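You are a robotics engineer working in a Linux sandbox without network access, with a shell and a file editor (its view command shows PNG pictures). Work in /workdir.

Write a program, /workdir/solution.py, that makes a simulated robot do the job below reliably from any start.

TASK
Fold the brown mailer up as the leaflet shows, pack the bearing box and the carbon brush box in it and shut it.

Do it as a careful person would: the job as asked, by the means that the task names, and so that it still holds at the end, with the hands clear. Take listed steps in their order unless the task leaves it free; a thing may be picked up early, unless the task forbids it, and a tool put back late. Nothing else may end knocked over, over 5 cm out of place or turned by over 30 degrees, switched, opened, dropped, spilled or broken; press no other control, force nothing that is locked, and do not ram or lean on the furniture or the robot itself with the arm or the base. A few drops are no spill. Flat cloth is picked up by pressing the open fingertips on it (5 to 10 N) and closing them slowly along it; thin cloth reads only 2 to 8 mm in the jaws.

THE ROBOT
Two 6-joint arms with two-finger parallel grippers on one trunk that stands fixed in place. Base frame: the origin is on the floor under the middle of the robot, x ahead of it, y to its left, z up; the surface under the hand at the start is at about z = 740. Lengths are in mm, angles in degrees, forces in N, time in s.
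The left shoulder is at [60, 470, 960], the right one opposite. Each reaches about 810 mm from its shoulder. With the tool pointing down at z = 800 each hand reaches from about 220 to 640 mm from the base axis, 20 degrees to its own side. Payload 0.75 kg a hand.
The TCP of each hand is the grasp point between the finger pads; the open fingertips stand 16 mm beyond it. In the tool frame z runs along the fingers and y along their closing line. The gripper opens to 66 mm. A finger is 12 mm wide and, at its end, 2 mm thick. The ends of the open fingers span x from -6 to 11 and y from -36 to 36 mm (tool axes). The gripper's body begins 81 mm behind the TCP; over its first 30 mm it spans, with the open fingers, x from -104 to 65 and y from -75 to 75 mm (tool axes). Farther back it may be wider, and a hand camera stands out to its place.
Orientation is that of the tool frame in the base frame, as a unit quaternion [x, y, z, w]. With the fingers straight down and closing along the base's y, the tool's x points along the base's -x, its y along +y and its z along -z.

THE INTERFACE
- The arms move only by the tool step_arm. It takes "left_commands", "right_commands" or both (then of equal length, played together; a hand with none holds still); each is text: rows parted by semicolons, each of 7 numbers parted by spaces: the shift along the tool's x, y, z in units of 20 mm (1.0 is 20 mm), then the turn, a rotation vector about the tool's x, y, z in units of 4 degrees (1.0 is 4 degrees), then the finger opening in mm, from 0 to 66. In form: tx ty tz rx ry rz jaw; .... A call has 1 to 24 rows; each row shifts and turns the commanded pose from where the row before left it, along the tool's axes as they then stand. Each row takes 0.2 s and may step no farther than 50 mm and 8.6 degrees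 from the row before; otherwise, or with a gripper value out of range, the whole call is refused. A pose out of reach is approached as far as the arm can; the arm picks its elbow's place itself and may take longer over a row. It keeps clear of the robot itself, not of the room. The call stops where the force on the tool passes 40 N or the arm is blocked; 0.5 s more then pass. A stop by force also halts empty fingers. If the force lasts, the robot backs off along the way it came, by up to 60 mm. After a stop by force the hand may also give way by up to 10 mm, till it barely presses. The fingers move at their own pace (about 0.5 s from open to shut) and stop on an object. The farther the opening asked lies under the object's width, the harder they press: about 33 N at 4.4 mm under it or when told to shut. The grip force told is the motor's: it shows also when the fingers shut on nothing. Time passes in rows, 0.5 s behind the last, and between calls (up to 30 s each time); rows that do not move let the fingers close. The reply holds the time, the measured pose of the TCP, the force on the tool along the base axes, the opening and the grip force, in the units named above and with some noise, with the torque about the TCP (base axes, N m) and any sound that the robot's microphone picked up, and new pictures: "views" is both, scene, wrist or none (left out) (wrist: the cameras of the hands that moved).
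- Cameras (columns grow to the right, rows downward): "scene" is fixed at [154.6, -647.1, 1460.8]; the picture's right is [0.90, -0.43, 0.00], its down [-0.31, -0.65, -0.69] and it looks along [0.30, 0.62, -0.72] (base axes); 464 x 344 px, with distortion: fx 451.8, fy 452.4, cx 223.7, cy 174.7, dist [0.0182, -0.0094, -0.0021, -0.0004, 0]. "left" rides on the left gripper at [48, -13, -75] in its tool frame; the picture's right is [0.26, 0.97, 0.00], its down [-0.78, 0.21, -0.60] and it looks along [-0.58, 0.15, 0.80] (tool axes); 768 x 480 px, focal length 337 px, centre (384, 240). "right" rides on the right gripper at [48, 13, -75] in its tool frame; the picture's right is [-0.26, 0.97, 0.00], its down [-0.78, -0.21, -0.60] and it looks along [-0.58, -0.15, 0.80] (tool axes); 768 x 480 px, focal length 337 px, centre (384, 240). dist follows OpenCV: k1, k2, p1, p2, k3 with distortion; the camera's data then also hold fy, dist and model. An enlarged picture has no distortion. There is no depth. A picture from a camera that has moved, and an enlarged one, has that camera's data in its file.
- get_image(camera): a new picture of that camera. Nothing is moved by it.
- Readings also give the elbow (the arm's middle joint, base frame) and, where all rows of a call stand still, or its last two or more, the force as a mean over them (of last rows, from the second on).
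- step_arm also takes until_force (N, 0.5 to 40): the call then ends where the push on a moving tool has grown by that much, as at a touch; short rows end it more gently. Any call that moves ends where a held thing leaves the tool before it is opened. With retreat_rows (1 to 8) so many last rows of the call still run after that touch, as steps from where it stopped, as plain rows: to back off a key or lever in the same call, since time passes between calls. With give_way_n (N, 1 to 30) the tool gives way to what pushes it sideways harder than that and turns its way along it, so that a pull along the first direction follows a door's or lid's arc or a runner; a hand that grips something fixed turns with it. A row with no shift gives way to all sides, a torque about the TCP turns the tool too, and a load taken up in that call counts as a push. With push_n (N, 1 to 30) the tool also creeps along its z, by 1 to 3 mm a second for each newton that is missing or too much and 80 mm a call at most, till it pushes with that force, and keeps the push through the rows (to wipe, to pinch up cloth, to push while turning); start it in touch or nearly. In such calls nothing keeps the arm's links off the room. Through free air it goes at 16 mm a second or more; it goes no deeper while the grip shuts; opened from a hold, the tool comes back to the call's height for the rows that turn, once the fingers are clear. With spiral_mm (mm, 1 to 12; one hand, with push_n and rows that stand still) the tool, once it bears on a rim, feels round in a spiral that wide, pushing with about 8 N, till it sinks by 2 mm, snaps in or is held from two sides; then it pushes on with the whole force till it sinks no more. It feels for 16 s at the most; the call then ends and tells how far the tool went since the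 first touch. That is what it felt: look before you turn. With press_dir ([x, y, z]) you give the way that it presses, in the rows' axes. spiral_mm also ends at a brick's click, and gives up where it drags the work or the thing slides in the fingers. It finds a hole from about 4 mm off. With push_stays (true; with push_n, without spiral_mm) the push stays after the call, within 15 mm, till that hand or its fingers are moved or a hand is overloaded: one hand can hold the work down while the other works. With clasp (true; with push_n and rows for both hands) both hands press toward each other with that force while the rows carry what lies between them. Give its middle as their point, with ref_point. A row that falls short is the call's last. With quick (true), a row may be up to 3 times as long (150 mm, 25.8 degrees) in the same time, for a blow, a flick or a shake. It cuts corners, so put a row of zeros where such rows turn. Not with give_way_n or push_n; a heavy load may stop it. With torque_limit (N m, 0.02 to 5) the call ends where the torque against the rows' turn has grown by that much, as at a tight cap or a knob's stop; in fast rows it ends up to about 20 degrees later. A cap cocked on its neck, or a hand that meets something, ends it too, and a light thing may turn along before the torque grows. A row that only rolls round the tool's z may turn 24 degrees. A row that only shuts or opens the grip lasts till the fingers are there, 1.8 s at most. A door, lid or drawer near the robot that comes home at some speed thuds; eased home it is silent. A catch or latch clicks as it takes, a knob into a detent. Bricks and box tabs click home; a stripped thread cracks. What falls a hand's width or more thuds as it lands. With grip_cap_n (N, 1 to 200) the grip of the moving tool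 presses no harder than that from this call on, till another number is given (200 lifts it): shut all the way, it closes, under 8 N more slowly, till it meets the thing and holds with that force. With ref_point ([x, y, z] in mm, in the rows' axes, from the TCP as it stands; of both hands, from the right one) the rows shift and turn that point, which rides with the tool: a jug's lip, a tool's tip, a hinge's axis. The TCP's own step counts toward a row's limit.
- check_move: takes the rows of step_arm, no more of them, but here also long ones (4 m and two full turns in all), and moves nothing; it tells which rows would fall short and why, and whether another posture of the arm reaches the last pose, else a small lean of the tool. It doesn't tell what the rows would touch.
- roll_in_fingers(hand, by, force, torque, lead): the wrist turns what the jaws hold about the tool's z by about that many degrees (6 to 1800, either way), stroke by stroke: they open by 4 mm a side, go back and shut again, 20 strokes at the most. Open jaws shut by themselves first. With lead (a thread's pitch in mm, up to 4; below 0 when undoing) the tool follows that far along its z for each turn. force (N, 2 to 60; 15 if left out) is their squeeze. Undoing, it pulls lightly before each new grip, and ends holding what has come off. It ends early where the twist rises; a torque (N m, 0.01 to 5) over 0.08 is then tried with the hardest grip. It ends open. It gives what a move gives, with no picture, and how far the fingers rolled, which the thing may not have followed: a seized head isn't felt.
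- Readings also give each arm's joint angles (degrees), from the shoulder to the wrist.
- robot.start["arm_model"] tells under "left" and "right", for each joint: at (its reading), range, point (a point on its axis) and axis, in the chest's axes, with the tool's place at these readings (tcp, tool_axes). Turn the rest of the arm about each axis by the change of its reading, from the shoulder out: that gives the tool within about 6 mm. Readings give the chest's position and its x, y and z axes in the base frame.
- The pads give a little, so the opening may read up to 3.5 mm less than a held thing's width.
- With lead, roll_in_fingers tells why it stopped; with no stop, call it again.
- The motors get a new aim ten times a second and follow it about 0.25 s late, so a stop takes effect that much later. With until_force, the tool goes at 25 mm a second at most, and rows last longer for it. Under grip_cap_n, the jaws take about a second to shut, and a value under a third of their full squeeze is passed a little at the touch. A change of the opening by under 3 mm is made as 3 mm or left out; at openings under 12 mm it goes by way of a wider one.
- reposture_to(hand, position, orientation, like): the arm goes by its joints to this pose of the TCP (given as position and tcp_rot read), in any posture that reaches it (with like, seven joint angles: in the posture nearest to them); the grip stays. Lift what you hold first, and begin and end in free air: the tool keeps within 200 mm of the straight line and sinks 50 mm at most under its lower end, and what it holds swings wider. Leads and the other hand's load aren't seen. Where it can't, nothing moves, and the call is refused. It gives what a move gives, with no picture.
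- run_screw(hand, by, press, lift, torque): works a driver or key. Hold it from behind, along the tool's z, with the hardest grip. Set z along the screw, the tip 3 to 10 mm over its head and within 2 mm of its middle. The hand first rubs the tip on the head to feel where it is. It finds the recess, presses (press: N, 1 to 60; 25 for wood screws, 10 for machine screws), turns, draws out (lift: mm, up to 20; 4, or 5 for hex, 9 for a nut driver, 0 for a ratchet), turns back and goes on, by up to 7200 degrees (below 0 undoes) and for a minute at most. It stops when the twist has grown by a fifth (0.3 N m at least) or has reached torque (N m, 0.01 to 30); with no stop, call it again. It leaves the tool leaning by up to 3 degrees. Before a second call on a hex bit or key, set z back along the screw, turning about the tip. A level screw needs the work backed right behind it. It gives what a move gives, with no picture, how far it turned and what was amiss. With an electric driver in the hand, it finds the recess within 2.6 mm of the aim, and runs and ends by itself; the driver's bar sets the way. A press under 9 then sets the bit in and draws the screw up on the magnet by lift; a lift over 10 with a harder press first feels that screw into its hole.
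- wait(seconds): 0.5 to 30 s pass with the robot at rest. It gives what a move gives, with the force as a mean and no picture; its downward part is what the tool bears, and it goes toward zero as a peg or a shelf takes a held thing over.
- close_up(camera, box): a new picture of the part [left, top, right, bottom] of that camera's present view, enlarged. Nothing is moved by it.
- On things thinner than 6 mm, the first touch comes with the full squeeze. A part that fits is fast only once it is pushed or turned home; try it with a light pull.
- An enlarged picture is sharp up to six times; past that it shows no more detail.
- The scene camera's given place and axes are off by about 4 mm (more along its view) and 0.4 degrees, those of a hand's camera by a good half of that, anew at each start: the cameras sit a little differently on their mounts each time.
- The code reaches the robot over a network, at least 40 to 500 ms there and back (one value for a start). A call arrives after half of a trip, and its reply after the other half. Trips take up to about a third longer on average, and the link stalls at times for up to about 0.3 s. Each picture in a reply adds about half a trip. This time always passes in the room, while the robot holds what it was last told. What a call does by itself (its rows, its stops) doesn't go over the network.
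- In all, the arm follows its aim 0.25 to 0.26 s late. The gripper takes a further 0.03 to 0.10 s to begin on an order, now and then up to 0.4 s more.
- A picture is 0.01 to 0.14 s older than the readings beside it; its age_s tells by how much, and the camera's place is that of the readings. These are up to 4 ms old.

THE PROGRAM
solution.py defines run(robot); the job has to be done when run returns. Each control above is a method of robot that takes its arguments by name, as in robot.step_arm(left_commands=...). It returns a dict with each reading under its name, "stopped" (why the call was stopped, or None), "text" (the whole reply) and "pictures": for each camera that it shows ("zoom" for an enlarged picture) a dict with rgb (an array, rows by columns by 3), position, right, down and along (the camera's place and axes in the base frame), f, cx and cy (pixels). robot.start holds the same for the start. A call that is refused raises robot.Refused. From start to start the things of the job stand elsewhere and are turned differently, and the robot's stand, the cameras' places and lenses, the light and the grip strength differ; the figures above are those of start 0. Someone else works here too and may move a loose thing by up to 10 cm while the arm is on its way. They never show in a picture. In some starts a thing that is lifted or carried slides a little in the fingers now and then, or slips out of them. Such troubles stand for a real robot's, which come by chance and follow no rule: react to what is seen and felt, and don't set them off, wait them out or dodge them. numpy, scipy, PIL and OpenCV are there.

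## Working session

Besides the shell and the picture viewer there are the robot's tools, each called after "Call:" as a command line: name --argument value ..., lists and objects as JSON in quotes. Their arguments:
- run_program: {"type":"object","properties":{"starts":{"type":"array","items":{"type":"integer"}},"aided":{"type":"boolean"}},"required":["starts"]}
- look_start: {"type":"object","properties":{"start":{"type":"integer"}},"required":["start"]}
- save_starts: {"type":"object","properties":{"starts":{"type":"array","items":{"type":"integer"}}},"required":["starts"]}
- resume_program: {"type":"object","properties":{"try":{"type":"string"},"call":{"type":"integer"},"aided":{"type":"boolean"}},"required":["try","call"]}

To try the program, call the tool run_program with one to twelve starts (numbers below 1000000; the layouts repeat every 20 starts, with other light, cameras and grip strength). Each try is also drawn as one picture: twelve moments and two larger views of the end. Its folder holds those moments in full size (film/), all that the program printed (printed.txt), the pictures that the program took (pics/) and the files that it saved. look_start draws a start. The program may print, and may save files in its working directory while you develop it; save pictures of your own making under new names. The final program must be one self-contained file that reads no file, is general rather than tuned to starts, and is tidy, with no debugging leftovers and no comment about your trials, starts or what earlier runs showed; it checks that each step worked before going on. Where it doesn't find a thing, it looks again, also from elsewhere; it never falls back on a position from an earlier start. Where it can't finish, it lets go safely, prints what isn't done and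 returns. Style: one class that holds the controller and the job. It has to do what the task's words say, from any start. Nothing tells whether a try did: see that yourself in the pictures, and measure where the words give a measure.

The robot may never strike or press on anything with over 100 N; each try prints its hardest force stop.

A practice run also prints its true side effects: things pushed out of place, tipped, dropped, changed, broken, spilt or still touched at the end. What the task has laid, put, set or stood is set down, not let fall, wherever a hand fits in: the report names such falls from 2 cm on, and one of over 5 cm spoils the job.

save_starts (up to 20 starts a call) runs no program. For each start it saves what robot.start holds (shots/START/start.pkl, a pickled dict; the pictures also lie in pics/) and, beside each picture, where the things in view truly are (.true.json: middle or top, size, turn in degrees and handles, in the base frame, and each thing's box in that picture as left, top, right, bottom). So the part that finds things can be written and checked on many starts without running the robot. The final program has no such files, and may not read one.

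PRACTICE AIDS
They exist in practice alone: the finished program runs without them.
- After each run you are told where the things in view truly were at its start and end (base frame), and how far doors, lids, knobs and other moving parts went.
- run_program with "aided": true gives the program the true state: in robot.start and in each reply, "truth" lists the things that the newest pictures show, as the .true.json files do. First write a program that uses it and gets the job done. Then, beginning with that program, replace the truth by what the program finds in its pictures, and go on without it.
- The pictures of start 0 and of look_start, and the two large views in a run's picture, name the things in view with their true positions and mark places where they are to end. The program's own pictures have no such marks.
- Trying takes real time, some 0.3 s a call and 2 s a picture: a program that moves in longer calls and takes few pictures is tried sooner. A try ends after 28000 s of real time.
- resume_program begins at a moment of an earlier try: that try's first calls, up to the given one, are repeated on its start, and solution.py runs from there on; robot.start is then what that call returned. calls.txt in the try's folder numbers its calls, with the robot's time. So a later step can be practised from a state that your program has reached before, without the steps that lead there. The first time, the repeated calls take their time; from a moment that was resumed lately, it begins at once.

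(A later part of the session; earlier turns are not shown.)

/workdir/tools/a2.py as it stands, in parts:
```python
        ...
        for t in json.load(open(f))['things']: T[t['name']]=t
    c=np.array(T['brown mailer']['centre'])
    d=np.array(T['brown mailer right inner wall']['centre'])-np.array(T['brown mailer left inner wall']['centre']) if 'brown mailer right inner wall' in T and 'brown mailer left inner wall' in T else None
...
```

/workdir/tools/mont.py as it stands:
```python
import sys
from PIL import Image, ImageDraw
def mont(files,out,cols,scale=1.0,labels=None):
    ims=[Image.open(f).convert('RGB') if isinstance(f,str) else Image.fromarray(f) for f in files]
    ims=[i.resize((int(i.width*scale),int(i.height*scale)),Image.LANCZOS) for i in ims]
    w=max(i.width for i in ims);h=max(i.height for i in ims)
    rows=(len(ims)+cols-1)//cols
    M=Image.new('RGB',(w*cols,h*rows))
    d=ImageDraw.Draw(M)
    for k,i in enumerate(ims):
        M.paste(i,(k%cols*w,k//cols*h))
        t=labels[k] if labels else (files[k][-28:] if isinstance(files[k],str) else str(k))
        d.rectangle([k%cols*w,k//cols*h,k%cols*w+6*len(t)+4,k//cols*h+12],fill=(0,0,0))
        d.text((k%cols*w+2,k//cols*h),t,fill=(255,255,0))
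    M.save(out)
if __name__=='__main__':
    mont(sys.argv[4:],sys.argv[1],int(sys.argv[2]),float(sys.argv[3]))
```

View /workdir/view/m.png

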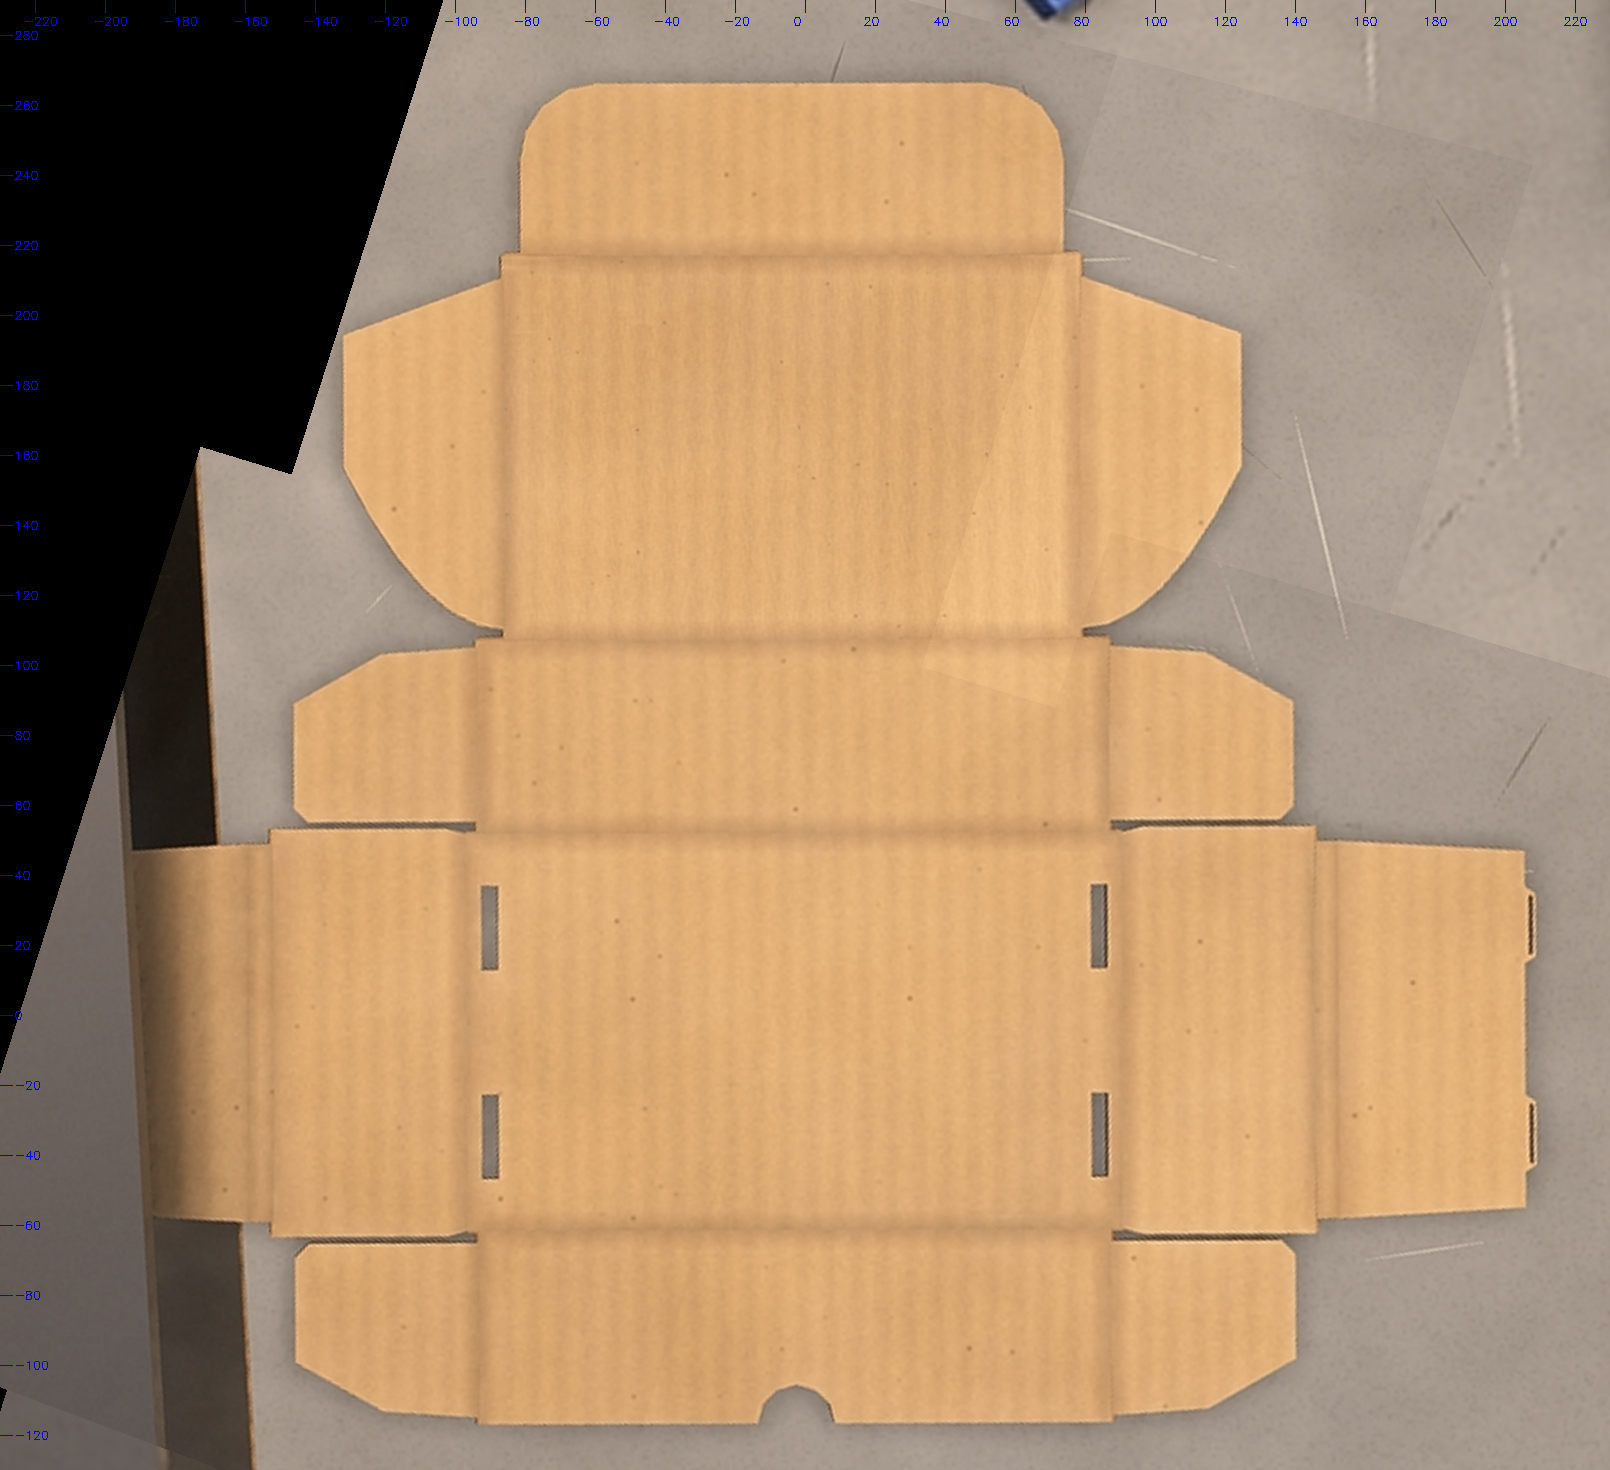

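```bash
cd /workdir
mkdir -p dev; cat > dev/base.py <<'E'
import numpy as np, pickle, time
from scipy.spatial.transform import Rotation as Rot
HANDS=('left','right')
def unit(v):
    v=np.asarray(v,float); return v/np.linalg.norm(v)
def rot(axis,deg): return Rot.from_rotvec(unit(axis)*np.radians(deg)).as_matrix()
def rv(R): return np.degrees(Rot.from_matrix(R).as_rotvec())
def aim(z,x=None,y=None):
    z=unit(z)
    if x is not None:
        y=unit(np.cross(z,x)); x=np.cross(y,z)
    else:
        x=unit(np.cross(y,z)); y=np.cross(z,x)
    return np.stack([x,y,z],1)
def dirn(az,tilt):
    a,t=np.radians(az),np.radians(tilt)
    return np.array([np.sin(t)*np.cos(a),np.sin(t)*np.sin(a),-np.cos(t)])
DOWN=np.diag([-1.,1,-1])
J=[0,1,3,4,5,6]
class Kin:
    def __init__(s,m,chest=(0,0,960.)):
        s.q0=np.array(m['at'])[J]; s.rng=np.array(m['range'])[J]
        s.pt=np.array(m['point'])[J]+chest; s.ax=np.array([unit(m['axis'][j]) for j in J])
        s.p0=np.array(m['tcp'])+chest; s.R0=Rot.from_matrix(np.array(m['tool_axes']).T).as_matrix()
    def fk(s,q,full=False):
        R=np.eye(3);t=np.zeros(3);A=[];P=[]
        for i in range(6):
            a=R@s.ax[i];p=R@s.pt[i]+t;A.append(a);P.append(p)
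            Q=Rot.from_rotvec(a*np.radians(q[i]-s.q0[i])).as_matrix()
            R=Q@R;t=Q@(t-p)+p
        p=R@s.p0+t
        if full: return p,R@s.R0,np.array(A),np.array(P)
        return p,R@s.R0
    def jac(s,q):
        p,R,A,P=s.fk(q,True)
        return np.vstack([np.cross(A,p-P).T,A.T])
    def ik(s,p,R,q):
        q=np.array(q,float)
        for it in range(60):
            p1,R1,A,P=s.fk(q,True)
            Jm=np.vstack([np.cross(A,p1-P).T,200*A.T])
            e=np.r_[p-p1,200*Rot.from_matrix(R@R1.T).as_rotvec()]
            if np.abs(e).max()<1e-3: break
            d=np.degrees(np.linalg.solve(Jm.T@Jm+4*np.eye(6),Jm.T@e))
            q+=d*min(1,15/np.abs(d).max())
        return q,np.abs(e).max()
class Dev:
    def __init__(s,robot):
        s.r=robot; s.last=robot.start; s.log=[]
        s.P={h:s.pos(h) for h in HANDS}; s.R={h:s.ori(h) for h in HANDS}; s.jaw={h:s.last[h+'_grip_width'] for h in HANDS}
        if 'arm_model' in robot.start: s.kin={h:Kin(robot.start['arm_model'][h]) for h in HANDS}
    def pos(s,h): return np.array(s.last[h+'_position'])
    def ori(s,h): return Rot.from_quat(s.last[h+'_tcp_rot']).as_matrix()
    def q(s,h): return np.array(s.last[h+'_joint angles'])[J]
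    def rec(s,r,tag=''):
        s.last={**s.last,**r}
        e={k:v for k,v in r.items() if k!='pictures'}
        e['cmd']={h:(s.P[h].copy(),s.R[h].copy(),s.jaw[h]) for h in HANDS}; e['tag']=tag; e['n']=len(s.log)+1
        s.log.append(e)
    def save(s): pickle.dump({'start':{k:v for k,v in s.r.start.items() if k!='pictures'},'log':s.log},open('log.pkl','wb'))
    def path(s,h,p,R,jaw,step=25,turn=6,n=None):
        p0,R0=s.P[h],s.R[h]; w=Rot.from_matrix(R0.T@R).as_rotvec()
        n=n or int(max(1,np.ceil(np.linalg.norm(p-p0)/step),np.ceil(np.degrees(np.linalg.norm(w))/turn)))
        return [(p0+(p-p0)*k/n,R0@Rot.from_rotvec(w*k/n).as_matrix(),jaw) for k in range(1,n+1)]
    def play(s,paths,views='none',tag='',**kw):
        n=max(len(v) for v in paths.values())
        paths={h:v+[v[-1]]*(n-len(v)) for h,v in paths.items()}
        for i in range(0,n,24):
            a={}
            for h,v in paths.items():
                rows=[]
                for p,R,j in v[i:i+24]:
                    rows.append(' '.join('%.4f'%x for x in [*(s.R[h].T@(p-s.P[h])/20),*(rv(s.R[h].T@R)/4),j]))
                    s.P[h],s.R[h],s.jaw[h]=np.array(p,float),R,j
                a[h+'_commands']=';'.join(rows)
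            r=s.r.step_arm(**a,views=views if i+24>=n else 'none',**kw)
            s.rec(r,tag)
            if r['stopped']: print('STOP',r['stopped']); break
        return r
    def go(s,h,p,R=None,jaw=None,views='none',step=25,turn=6,n=None,hold=0,tag='',**kw):
        pa=s.path(h,np.array(p,float),s.R[h] if R is None else R,s.jaw[h] if jaw is None else jaw,step,turn,n)
        return s.play({h:pa+[pa[-1]]*hold},views,tag,**kw)
    def show(s,h,tag=''):
        print(len(s.log),tag,h[0],'at',np.round(s.pos(h),1),'err',np.round(s.pos(h)-s.P[h],1),np.round(rv(s.ori(h)@s.R[h].T),1),'F',s.last[h+'_force'],'q',s.q(h),'w',s.last[h+'_grip_width'])
E
cat > solution.py <<'E'
import sys; sys.path.insert(0,'/workdir/dev')
from base import *
def run(robot):
    d=Dev(robot)
    T={t['name']:t for t in robot.start['truth']}
    c=np.array(T['brown mailer']['centre'])
    rng=np.random.default_rng(1)
    park={'left':[300,400,1000],'right':[300,-420,1000]}
    d.play({h:d.path(h,np.array(park[h],float),DOWN,66) for h in HANDS},views='scene')
    for h in HANDS:
        sg=1 if h=='left' else -1
        r=robot.reposture_to(hand=h,position=park[h],orientation=[0,1,0,0]); d.P[h]=np.array(park[h],float); d.R[h]=DOWN; d.rec(r,'rep'); d.show(h,'rep'); print(r['text'][:300])
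        for k in range(18):
            for tr in range(100):
                az=rng.uniform(-180,180); tilt=rng.uniform(0,42); roll=rng.uniform(-90,90)-sg*40
                z=dirn(az,tilt); R=aim(z,x=rot([0,0,1],roll)@[-1,0,0])
                look=R@np.array([-0.5,0,0.86]); 
                if look[2]>-0.6: continue
                tgt=c+[rng.uniform(-60,60),sg*rng.uniform(0,130),0]
                hgt=rng.uniform(130,230)
                cam=tgt-look*hgt/-look[2]
                p=cam-R@[48,0,-75]
                q,e=d.kin[h].ik(p,R,d.q(h))
                if e<.1 and p[2]>800 and p[0]>250 and (p-100*z)[0]>250 and (p-100*z)[0]<480 and 15<q[4]<110 and abs(q[3])<110 and abs(q[5])<160 and q[2]<140: break
            d.go(h,p,R,66,views='wrist',step=35,turn=8,hold=1); d.show(h)
        d.go(h,park[h],DOWN,66,step=35,turn=8)
    d.save()
E
```

```text
(no output)
```

Call:
run_program --starts '[15,7,2]' --aided true

```text
start 15: the program ran to its end; ended at 111 s after 41 calls; force stops 0; side effects: none; picture: runs/004_start15/film.png
truly, at the start (base frame, mm): brown mailer middle [341.0, -11.0, 741.0], turned -90.0 degrees; bearing box middle [386.0, 259.0, 749.0], turned -69.0 degrees; brown mailer inside top [345.0, -11.0, 743.0], turned -90.0 degrees; carbon brush box middle [439.0, -284.0, 748.0], turned 115.0 degrees; brown mailer right outer wall middle [341.0, -132.0, 741.0], turned to -0.0 degrees (shut 90.0, open 0.0); brown mailer left outer wall middle [341.0, 110.0, 741.0], turned to -0.0 degrees (shut 90.0, open 0.0); brown mailer left wall top middle [341.0, 141.0, 741.0], turned to 0.0 degrees (shut 90.0, open 0.0); brown mailer right wall top middle [341.0, -163.0, 741.0], turned to 0.0 degrees (shut 90.0, open 0.0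); brown mailer left inner wall middle [341.0, 171.0, 741.0], turned to 0.0 degrees (shut 90.0, open 0.0); brown mailer right inner wall middle [341.0, -193.0, 741.0], turned to 0.0 degrees (shut 90.0, open 0.0); brown mailer right front ear middle [258.0, -126.0, 741.0], turned to -0.0 degrees (shut 90.0, open 0.0); brown mailer left front ear middle [258.0, 104.0, 741.0], turned to -0.0 degrees (shut 90.0, open 0.0); brown mailer right back ear middle [424.0, -126.0, 741.0], turned to 0.0 degrees (shut 90.0, open 0.0); brown mailer left back ear middle [424.0, 104.0, 741.0], turned to 0.0 degrees (shut 90.0, open 0.0); brown mailer front wall middle [257.0, -11.0, 741.0], turned to 0.0 degrees (shut 90.0, open 0.0); brown mailer back wall middle [425.0, -11.0, 741.0], turned to -0.0 degrees (shut 90.0, open 0.0)
truly, at the end (base frame, mm): brown mailer middle [341.0, -11.0, 741.0], turned -90.0 degrees; bearing box middle [386.0, 259.0, 749.0], turned -69.0 degrees; brown mailer inside top [345.0, -11.0, 743.0], turned -90.0 degrees; carbon brush box middle [439.0, -284.0, 748.0], turned 115.0 degrees; black plug middle [310.0, -468.0, 770.0], turned -90.0 degrees; green plug middle [348.0, -468.0, 770.0], turned -90.0 degrees; brown plug middle [386.0, -468.0, 770.0], turned -90.0 degrees; blue plug middle [424.0, -468.0, 770.0], turned -90.0 degrees; folded work shorts middle [412.0, 487.0, 764.0], turned -89.0 degrees; folded work shorts middle [403.0, 482.0, 748.0], turned -91.0 degrees; brown mailer left inner wall middle [341.0, 171.0, 741.0], turned to 0.0 degrees (shut 90.0, open 0.0); brown mailer right inner wall middle [341.0, -193.0, 741.0], turned to 0.0 degrees (shut 90.0, open 0.0); brown mailer left wall top middle [341.0, 141.0, 741.0], turned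 to 0.0 degrees (shut 90.0, open 0.0); brown mailer right wall top middle [341.0, -163.0, 741.0], turned to 0.0 degrees (shut 90.0, open 0.0); brown mailer left outer wall middle [341.0, 110.0, 741.0], turned to -0.0 degrees (shut 90.0, open 0.0); brown mailer right outer wall middle [341.0, -132.0, 741.0], turned to -0.0 degrees (shut 90.0, open 0.0)
truly, parts that move: brown mailer right outer wall turns from 90 (shut) to 0 (open) degrees: -0 at the start, -0 to -0 on the way, -0 at the end; brown mailer left outer wall turns from 90 (shut) to 0 (open) degrees: -0 at the start, -0 to -0 on the way, -0 at the end; brown mailer left wall top turns from 90 (shut) to 0 (open) degrees: 0 at the start, 0 to 0 on the way, 0 at the end; brown mailer right wall top turns from 90 (shut) to 0 (open) degrees: 0 at the start, 0 to 0 on the way, 0 at the end; brown mailer left inner wall turns from 90 (shut) to 0 (open) degrees: 0 at the start, 0 to 0 on the way, 0 at the end; brown mailer right inner wall turns from 90 (shut) to 0 (open) degrees: 0 at the start, 0 to 0 on the way, 0 at the end; brown mailer right front ear turns from 90 (shut) to 0 (open) degrees: -0 at the start, -0 to -0 on the way, -0 at the end; brown mailer left front ear turns from 90 (shut) to 0 (open) degrees: -0 at the start, -0 to -0 on the way, -0 at the end
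0.1
left_joint angles: [16.0, -18.1, 0.0, 121.8, 0.1, 77.3, 15.8]
left_elbow: [25.0, 480.1, 1264.1]
righ
23  r at [ 309.3 -117.8  806.2] err [-1.6 -6.3 -4.1] [-0.8  0.5 -0.4] F [-1.3, -3.3, 1.2] q [ 56.3  26.7 104.1  -4.9  44.5 -61.3] w 66.0
24  r at [ 385.8 -182.5  845.2] err [ -4.7  -2.1 -17.2] [-1.9  1.9 -0.3] F [2.0, 3.4, -2.0] q [ 46.1  18.9 109.9 -16.3  38.9 -63.6] w 66.0
25  r at [ 281.4 -100.   814.4] err [ 0.6 -0.4 -1.9] [-0.3  0.5  0. ] F [1.9, 0.5, 0.0] q [ 60.1  18.9 120.9  -8.5  15.6 110.9] w 66.0
26  r at [260.5 -35.4 837.7] err [-0.1 -3.5 -5.3] [-0.6  0.4 -0.5] F [-1.3, -3.7, 1.0] q [ 65.5  33.7  83.9  -0.8  63.3 101.7] w 66.0
27  r at [299.  -82.5 813.9] err [-3.1 -2.3 -4.9] [-0.8  0.1 -0.2] F [-3.1, -3.4, 0.8] q [46.9 42.1 79.8 27.5 77.2 22.2] w 66.0
28  r at [257.8 -73.4 832. ] err [ -1.2  -5.8 -19. ] [-2.1  1.3 -0.2] F [2.6, 4.7, -1.3] q [62.8 27.9 95.5  1.9 56.6 82. ] w 66.0
29  r at [ 285.3 -151.6  877.1] err [ -4.1  -1.1 -14.6] [-2.3  1.4 -0.6] F [1.7, 3.7, -1.1] q [ 62.7  12.3 112.7 -20.3  51.4  20.1] w 66.0
30  r at [347.9 -70.9 822.1] err [-3.9 -2.5 -5.4] [-0.9  0.3 -0.3] F [-3.5, -3.9, 0.6] q [51.  47.5 63.2  8.  84.3 -2.4] w 66.0
31  r at [296.6 -72.9 798.7] err [ -5.4  -5.2 -21.5] [-2.5  1.8 -0.2] F [3.3, 4.3, -1.9] q [ 48.7  42.8  80.6  26.1  72.4 -19. ] w 66.0
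32  r at [259.8 -46.7 857.9] err [ -1.4  -4.9 -17.3] [-1.8  1.  -0.2] F [-0.8, -0.7, -0.8] q [63.8 32.  82.8  2.4 69.2 98.8] w 66.0
33  r at [374.1 -66.  862.2] err [-3.  -1.  -6.2] [-0.7  0.4 -0.2] F [-2.3, -2.7, -0.1] q [ 55.2  45.   59.   -7.9  86.  -41.9] w 66.0
34  r at [ 281.4 -115.3  832.9] err [ -1.9  -5.1 -16.6] [-2.5  1.4 -0.1] F [2.8, 3.2, -1.0] q [ 55.   23.8 102.9   8.1  53.1 -12.3] w 66.0
35  r at [284.7 -97.2 821. ] err [-3.1 -2.3 -4. ] [-0.6  0.2  0.2] F [-3.0, -3.4, -0.3] q [49.4 30.6 96.5 24.7 59.6 28.7] w 66.0
36  r at [279.   -2.1 873.1] err [ -0.5  -4.8 -11.3] [-1.1  0.4 -0.3] F [-1.3, -2.8, -0.7] q [ 68.2  26.9  90.8 -12.   44.8 119.1] w 66.0
37  r at [323.3 -57.8 848.7] err [-3.2 -1.3 -5.5] [-0.7  0.5 -0.5] F [-3.4, -5.8, 0.0] q [57.4 48.8 55.8  0.1 94.7 30. ] w 66.0
38  r at [292.4 -49.4 860.2] err [ -1.2  -4.2 -23.9] [-2.4  1.6 -0.8] F [3.2, 3.8, -1.9] q [62.1 44.3 61.7 -2.4 91.6 16. ] w 66.0
39  r at [330.2 -34.3 794.2] err [-3.6 -1.5 -6.6] [-0.7  0.5  0. ] F [-3.9, -6.4, 0.2] q [59.7 60.9 43.1 -3.8 96.4 42.2] w 66.0
40  r at [359.2 -82.1 788.5] err [ -6.6  -6.3 -24.2] [-2.5  1.6 -0.1] F [4.0, 5.1, -1.9] q [47.1 49.  67.4 13.2 77.6 38.7] w 66.0

start 7: the program ran to its end; ended at 133 s after 41 calls; force stops 0; side effects: none; picture: runs/004_start7/film.png
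truly, at the start (base frame, mm): brown mailer middle [359.0, -31.0, 741.0], turned -83.0 degrees; bearing box middle [389.0, 297.0, 749.0], turned -65.0 degrees; brown mailer inside top [363.0, -31.0, 743.0], turned -83.0 degrees; carbon brush box middle [466.0, -324.0, 748.0], turned -35.0 degrees; brown mailer right inner wall middle [381.0, -212.0, 741.0], turned to 0.0 degrees (shut 90.0, open 0.0); brown mailer right wall top middle [377.0, -182.0, 741.0], turned to 0.0 degrees (shut 90.0, open 0.0); brown mailer left wall top middle [340.0, 120.0, 741.0], turned to 0.0 degrees (shut 90.0, open 0.0); brown mailer left inner wall middle [337.0, 150.0, 741.0], turned to 0.0 degrees (shut 90.0, open 0.0); brown mailer left outer wall middle [344.0, 89.0, 741.0], turned to -0.0 degrees (shut 90.0, open 0.0); brown mailer right outer wall middle [373.0, -151.0, 741.0], turned to -0.0 degrees (shut 90.0, open 0.0); brown mailer left front ear middle [263.0, 73.0, 741.0], turned to -0.0 degrees (shut 90.0, open 0.0); brown mailer left back ear middle [427.0, 93.0, 741.0], turned to 0.0 degrees (shut 90.0, open 0.0); brown mailer right back ear middle [454.0, -135.0, 741.0], turned to 0.0 degrees (shut 90.0, open 0.0); green plug middle [348.0, -418.0, 770.0], turned -90.0 degrees; brown plug middle [386.0, -418.0, 770.0], turned -90.0 degrees; black plug middle [310.0, -418.0, 770.0], turned -90.0 degrees
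truly, at the end (base frame, mm): brown mailer middle [359.0, -31.0, 741.0], turned -83.0 degrees; bearing box middle [389.0, 297.0, 749.0], turned -65.0 degrees; brown mailer inside top [363.0, -31.0, 743.0], turned -83.0 degrees; carbon brush box middle [466.0, -324.0, 748.0], turned -35.0 degrees; black plug middle [310.0, -418.0, 770.0], turned -90.0 degrees; green plug middle [348.0, -418.0, 770.0], turned -90.0 degrees; brown plug middle [386.0, -418.0, 770.0], turned -90.0 degrees; blue plug middle [424.0, -418.0, 770.0], turned -90.0 degrees; folded work shorts middle [412.0, 537.0, 764.0], turned -89.0 degrees; folded work shorts middle [403.0, 532.0, 748.0], turned -91.0 degrees; brown mailer right inner wall middle [381.0, -212.0, 741.0], turned to 0.0 degrees (shut 90.0, open 0.0); brown mailer right wall top middle [377.0, -182.0, 741.0], turned to 0.0 degrees (shut 90.0, open 0.0); brown mailer left inner wall middle [337.0, 150.0, 741.0], turned to 0.0 degrees (shut 90.0, open 0.0); brown mailer right front ear middle [290.0, -155.0, 741.0], turned to -0.0 degrees (shut 90.0, open 0.0); brown mailer right outer wall middle [373.0, -151.0, 741.0], turned to -0.0 degrees (shut 90.0, open 0.0); brown mailer left wall top middle [340.0, 120.0, 741.0], turned to 0.0 degrees (shut 90.0, open 0.0)
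truly, parts that move: brown mailer right inner wall turns from 90 (shut) to 0 (open) degrees: 0 at the start, 0 to 0 on the way, 0 at the end; brown mailer right wall top turns from 90 (shut) to 0 (open) degrees: 0 at the start, 0 to 0 on the way, 0 at the end; brown mailer left wall top turns from 90 (shut) to 0 (open) degrees: 0 at the start, 0 to 0 on the way, 0 at the end; brown mailer left inner wall turns from 90 (shut) to 0 (open) degrees: 0 at the start, 0 to 0 on the way, 0 at the end; brown mailer left outer wall turns from 90 (shut) to 0 (open) degrees: -0 at the start, -0 to -0 on the way, -0 at the end; brown mailer right outer wall turns from 90 (shut) to 0 (open) degrees: -0 at the start, -0 to -0 on the way, -0 at the end; brown mailer left front ear turns from 90 (shut) to 0 (open) degrees: -0 at the start, -0 to -0 on the way, -0 at the end; brown mailer left back ear turns from 90 (shut) to 0 (open) degrees: 0 at the start, 0 to 0 on the way, 0 at the end
es: [16.3, -18.2, 0.0, 122.5, -0.1, 77.7, 16.1]
left_elbow: [24.9, 480.0, 1263.9]
ri
23  r at [357.8 -58.6 819.3] err [-3.7 -6.4 -8. ] [-1.   0.6 -0. ] F [-2.9, -3.0, 1.2] q [49.6 33.  91.3 17.  43.5 50.2] w 66.0
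24  r at [ 405.5 -204.5  844.4] err [ -5.2  -0.9 -18.1] [-1.5  1.6 -0.1] F [3.1, 2.2, -2.1] q [ 34.8  32.1  86.3   6.3  72.8 -70.1] w 66.0
25  r at [ 299.3 -144.9  858.9] err [-0.9 -4.5 -6. ] [-0.6  0.6 -0. ] F [-2.2, -3.8, 0.1] q [ 68.4  26.2 100.  -33.2  70.   26.8] w 66.0
26  r at [ 256.5 -207.2  874.6] err [-1.3 -0.9 -8.2] [-1.4  0.9  0.1] F [3.0, 2.9, -1.5] q [ 42.4   0.3 131.2  28.   40.9 -35.6] w 66.0
27  r at [ 326.2 -136.8  805.3] err [-2.7 -5.3 -5. ] [-0.6  0.6 -0.6] F [-2.8, -3.0, 0.5] q [ 52.8  26.  105.8  -4.5  43.3 -64.8] w 66.0
28  r at [266.4 -55.8 808.9] err [-0.7 -3.9 -5.5] [-0.9  0.5 -0. ] F [0.7, -0.4, 1.4] q [ 62.1  28.5 100.9   5.   40.5  84.2] w 66.0
29  r at [ 404.4 -202.6  845.7] err [ -4.1  -2.2 -16.7] [-1.4  1.5  0. ] F [2.2, 2.7, -1.5] q [ 41.9  18.5 110.6 -15.1  37.1 -68.6] w 66.0
30  r at [277.8 -59.5 835.9] err [-0.8 -7.6 -7.1] [-1.2  0.5  0.3] F [-2.1, -4.1, 0.9] q [62.4 31.8 87.7 -1.  61.9 97.7] w 66.0
31  r at [ 315.4 -103.4  813. ] err [-4.7 -3.2 -5.8] [-0.7  0.3 -0.1] F [-4.6, -2.7, 0.9] q [43.9 41.8 80.7 26.5 78.  19.3] w 66.0
32  r at [275.3 -92.3 832.7] err [ -1.7  -4.7 -18.3] [-1.8  1.1  0.3] F [2.9, 2.9, -1.1] q [59.6 26.4 98.   2.  55.4 78.2] w 66.0
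33  r at [ 304.8 -172.2  878.8] err [ -2.6  -1.7 -12.9] [-1.6  1.2 -0.2] F [1.6, 3.5, -1.0] q [ 58.3  10.5 115.  -20.1  49.   15.8] w 66.0
34  r at [366.8 -90.4 821.3] err [-3.  -2.  -6.2] [-1.   0.5  0.1] F [-4.1, -4.5, 0.3] q [48.1 47.2 64.   7.2 84.4 -5.5] w 66.0
35  r at [313.4 -92.5 799.1] err [ -6.6  -4.8 -21.1] [-2.   1.7  0.3] F [3.5, 3.7, -1.5] q [ 45.8  42.2  81.7  25.4  72.9 -22. ] w 66.0
36  r at [277.4 -68.  857.3] err [ -1.8  -6.2 -17.9] [-2.   0.9 -0.1] F [0.6, -1.3, -1.7] q [60.7 30.2 86.1  2.1 67.9 95.6] w 66.0
37  r at [390.4 -86.6 860.7] err [-4.7 -1.6 -7.7] [-1.   0.8  0. ] F [-3.8, -3.9, -0.1] q [ 52.5  43.7  61.7  -8.3  84.6 -44.6] w 66.0
38  r at [ 299.2 -133.6  833.2] err [ -2.1  -3.4 -16.3] [-1.9  1.3  0.3] F [3.4, 3.7, -1.5] q [ 51.3  22.9 104.3   8.4  52.6 -16.6] w 66.0
39  r at [ 301.8 -118.6  819.1] err [-4.  -3.7 -5.9] [-0.5  0.4  0.6] F [-2.4, -2.6, 0.1] q [45.8 30.3 97.5 24.3 60.4 25. ] w 66.0
40  r at [295.2 -23.1 870.5] err [ -2.3  -5.8 -13.9] [-1.3  0.8  0.1] F [-1.2, -2.3, -1.0] q [ 65.   25.1  94.4 -10.4  42.8 114.8] w 66.0

start 2: the program ran to its end; ended at 101 s after 41 calls; force stops 0; side effects: none; picture: runs/004_start2/film.png
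truly, at the start (base frame, mm): brown mailer middle [340.0, -144.0, 741.0], turned -105.0 degrees; bearing box middle [415.0, 164.0, 749.0], turned -87.0 degrees; brown mailer inside top [344.0, -145.0, 743.0], turned -105.0 degrees; carbon brush box middle [417.0, -440.0, 748.0], turned 177.0 degrees; brown mailer left inner wall middle [388.0, 32.0, 741.0], turned to 0.0 degrees (shut 90.0, open 0.0); brown mailer left wall top middle [380.0, 2.0, 741.0], turned to 0.0 degrees (shut 90.0, open 0.0); brown mailer left outer wall middle [372.0, -27.0, 741.0], turned to -0.0 degrees (shut 90.0, open 0.0); brown mailer left front ear middle [291.0, -11.0, 741.0], turned to -0.0 degrees (shut 90.0, open 0.0); brown mailer right back ear middle [389.0, -277.0, 741.0], turned to 0.0 degrees (shut 90.0, open 0.0); brown mailer right outer wall middle [308.0, -261.0, 741.0], turned to -0.0 degrees (shut 90.0, open 0.0); brown mailer right wall top middle [300.0, -290.0, 741.0], turned to 0.0 degrees (shut 90.0, open 0.0); brown mailer right inner wall middle [292.0, -320.0, 741.0], turned to 0.0 degrees (shut 90.0, open 0.0); brown mailer left back ear middle [450.0, -55.0, 741.0], turned to 0.0 degrees (shut 90.0, open 0.0); brown mailer right lid wing middle [475.0, -287.0, 741.0], turned to 0.0 degrees (shut 90.0, open 0.0); brown mailer back wall middle [421.0, -166.0, 741.0], turned to -0.0 degrees (shut 90.0, open 0.0); brown mailer right front ear middle [230.0, -233.0, 741.0], turned to -0.0 degrees (shut 90.0, open 0.0)
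truly, at the end (base frame, mm): brown mailer middle [340.0, -144.0, 741.0], turned -105.0 degrees; bearing box middle [415.0, 164.0, 749.0], turned -87.0 degrees; brown mailer inside top [344.0, -145.0, 743.0], turned -105.0 degrees; carbon brush box middle [417.0, -440.0, 748.0], turned 177.0 degrees; folded work shorts middle [412.0, 387.0, 764.0], turned -89.0 degrees; black plug middle [310.0, -568.0, 770.0], turned -90.0 degrees; green plug middle [348.0, -568.0, 770.0], turned -90.0 degrees; brown mailer right inner wall middle [292.0, -320.0, 741.0], turned to 0.0 degrees (shut 90.0, open 0.0); folded work shorts middle [403.0, 382.0, 748.0], turned -91.0 degrees; brown mailer right wall top middle [300.0, -290.0, 741.0], turned to 0.0 degrees (shut 90.0, open 0.0); blue plug middle [424.0, -568.0, 770.0], turned -90.0 degrees; brown mailer right outer wall middle [308.0, -261.0, 741.0], turned to -0.0 degrees (shut 90.0, open 0.0); brown mailer right back ear middle [389.0, -277.0, 741.0], turned to 0.0 degrees (shut 90.0, open 0.0); brown mailer right front ear middle [230.0, -233.0, 741.0], turned to -0.0 degrees (shut 90.0, open 0.0); brown mailer right lid wing middle [475.0, -287.0, 741.0], turned to 0.0 degrees (shut 90.0, open 0.0); brown mailer back wall middle [421.0, -166.0, 741.0], turned to -0.0 degrees (shut 90.0, open 0.0)
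truly, parts that move: brown mailer left inner wall turns from 90 (shut) to 0 (open) degrees: 0 at the start, 0 to 0 on the way, 0 at the end; brown mailer left wall top turns from 90 (shut) to 0 (open) degrees: 0 at the start, 0 to 0 on the way, 0 at the end; brown mailer left outer wall turns from 90 (shut) to 0 (open) degrees: -0 at the start, -0 to -0 on the way, -0 at the end; brown mailer left front ear turns from 90 (shut) to 0 (open) degrees: -0 at the start, -0 to -0 on the way, -0 at the end; brown mailer right back ear turns from 90 (shut) to 0 (open) degrees: 0 at the start, 0 to 0 on the way, 0 at the end; brown mailer right outer wall turns from 90 (shut) to 0 (open) degrees: -0 at the start, -0 to -0 on the way, -0 at the end; brown mailer right wall top turns from 90 (shut) to 0 (open) degrees: 0 at the start, 0 to 0 on the way, 0 at the end; brown mailer right inner wall turns from 90 (shut) to 0 (open) degrees: 0 at the start, 0 to 0 on the way, 0 at the end
, 78.0, 16.6]
left_elbow: [28.0, 479.9, 1263.9]
rig
23  r at [ 267.4 -183.7  802.1] err [-3.2 -4.2 -1.1] [-0.7  0.4 -0.5] F [-1.1, -2.8, 2.3] q [ 55.4  19.5 118.1  -3.4  44.   -7. ] w 66.0
24  r at [ 309.5 -193.1  863. ] err [-0.6 -2.8 -2.4] [-0.3  0.2 -0.5] F [-2.7, -3.6, 0.1] q [ 56.3  24.7  98.2 -16.1  76.7 -31.6] w 66.0
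25  r at [ 382.5 -252.4  849.6] err [ -3.3  -2.9 -13.8] [-1.4  2.   0.4] F [3.7, 2.7, -1.5] q [ 31.8  17.5 109.3   5.4  52.9 -67. ] w 66.0
26  r at [ 305.8 -225.9  841. ] err [-2.1 -4.2 -3.1] [-0.3  0.2  0.1] F [-0.5, -0.3, 0.9] q [ 47.2  17.7 111.6  -4.7  60.6  11.3] w 66.0
27  r at [ 346.1 -156.6  829.1] err [-1.3 -3.2 -4.1] [-0.4  0.7  0.2] F [-2.1, -3.9, 0.4] q [ 53.3  45.1  71.3 -12.2  94.7  57.4] w 66.0
28  r at [ 387.8 -338.1  850.8] err [ -2.8  -2.  -13.4] [-0.8  1.6  0.1] F [1.9, 0.8, -1.9] q [ 20.8  13.3 115.5   2.4  53.4 -79.7] w 66.0
29  r at [ 324.9 -193.2  850.2] err [-0.6 -3.7 -4. ] [-0.2  0.1  0.3] F [-2.7, -3.1, -0.3] q [48.  27.6 94.3 -3.3 76.7 21.3] w 66.0
30  r at [ 291.  -181.5  869.8] err [ -1.6  -3.3 -14.3] [-1.9  1.5 -0.7] F [4.1, 3.6, -0.9] q [53.8 22.2 98.8 -4.7 75.6  9.1] w 66.0
31  r at [ 329.8 -168.1  797.9] err [-3.  -2.3 -2.9] [-0.3  0.6 -0. ] F [-1.5, -1.1, 1.8] q [51.3 37.3 89.  -6.6 73.4 36.5] w 66.0
32  r at [ 359.4 -212.   796.5] err [ -5.4  -3.2 -16.2] [-1.7  1.8 -0. ] F [2.6, 1.9, -1.7] q [35.5 33.6 96.1 11.5 66.4 25.2] w 66.0
33  r at [ 373.1 -152.5  840.7] err [ -2.1  -5.5 -16. ] [-1.8  1.2 -0.6] F [2.6, 4.6, -1.5] q [ 57.1  47.3  68.1 -27.3  96.2 -66.5] w 66.0
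34  r at [ 282.9 -213.6  874.1] err [ -1.8  -2.8 -11.8] [-1.9  1.6  0.2] F [1.8, 3.5, -0.6] q [ 52.4  15.9 107.6  -6.1  71.3   8. ] w 66.0
35  r at [ 294.  -256.3  843.2] err [ -3.5  -2.7 -10.4] [-1.4  1.5  0.2] F [3.1, 2.4, -0.9] q [ 44.   15.2 115.7  -2.9  62.5  20.2] w 66.0
36  r at [ 330.5 -196.7  803.6] err [-1.8 -4.  -2.6] [-0.6  0.5  0. ] F [-2.1, -1.7, 1.2] q [44.4 32.1 96.7  2.  68.4 69.6] w 66.0
37  r at [ 298.9 -250.4  804.7] err [-1.5 -3.7 -9.8] [-0.8  0.7 -0.6] F [2.0, 1.2, -1.5] q [ 46.2  32.1 101.7  -6.   77.3  32.8] w 66.0
38  r at [ 377.3 -271.3  857. ] err [ -6.2  -4.1 -15.9] [-1.9  2.1 -0.4] F [2.2, 1.5, -0.8] q [ 43.   25.4  99.6 -21.8  75.  -41.9] w 66.0
39  r at [ 371.6 -207.5  809.4] err [-2.7 -2.2 -2.9] [-0.5  0.5  0.6] F [-2.2, -1.0, 2.4] q [39.7 34.5 90.6  1.  71.5  6.6] w 66.0
40  r at [ 298.4 -215.7  814.5] err [ -2.9  -6.1 -13.1] [-1.6  1.7 -0.4] F [3.5, 2.4, -2.0] q [ 42.9  22.7 110.4   8.1  59.3 -52.2] w 66.0
```

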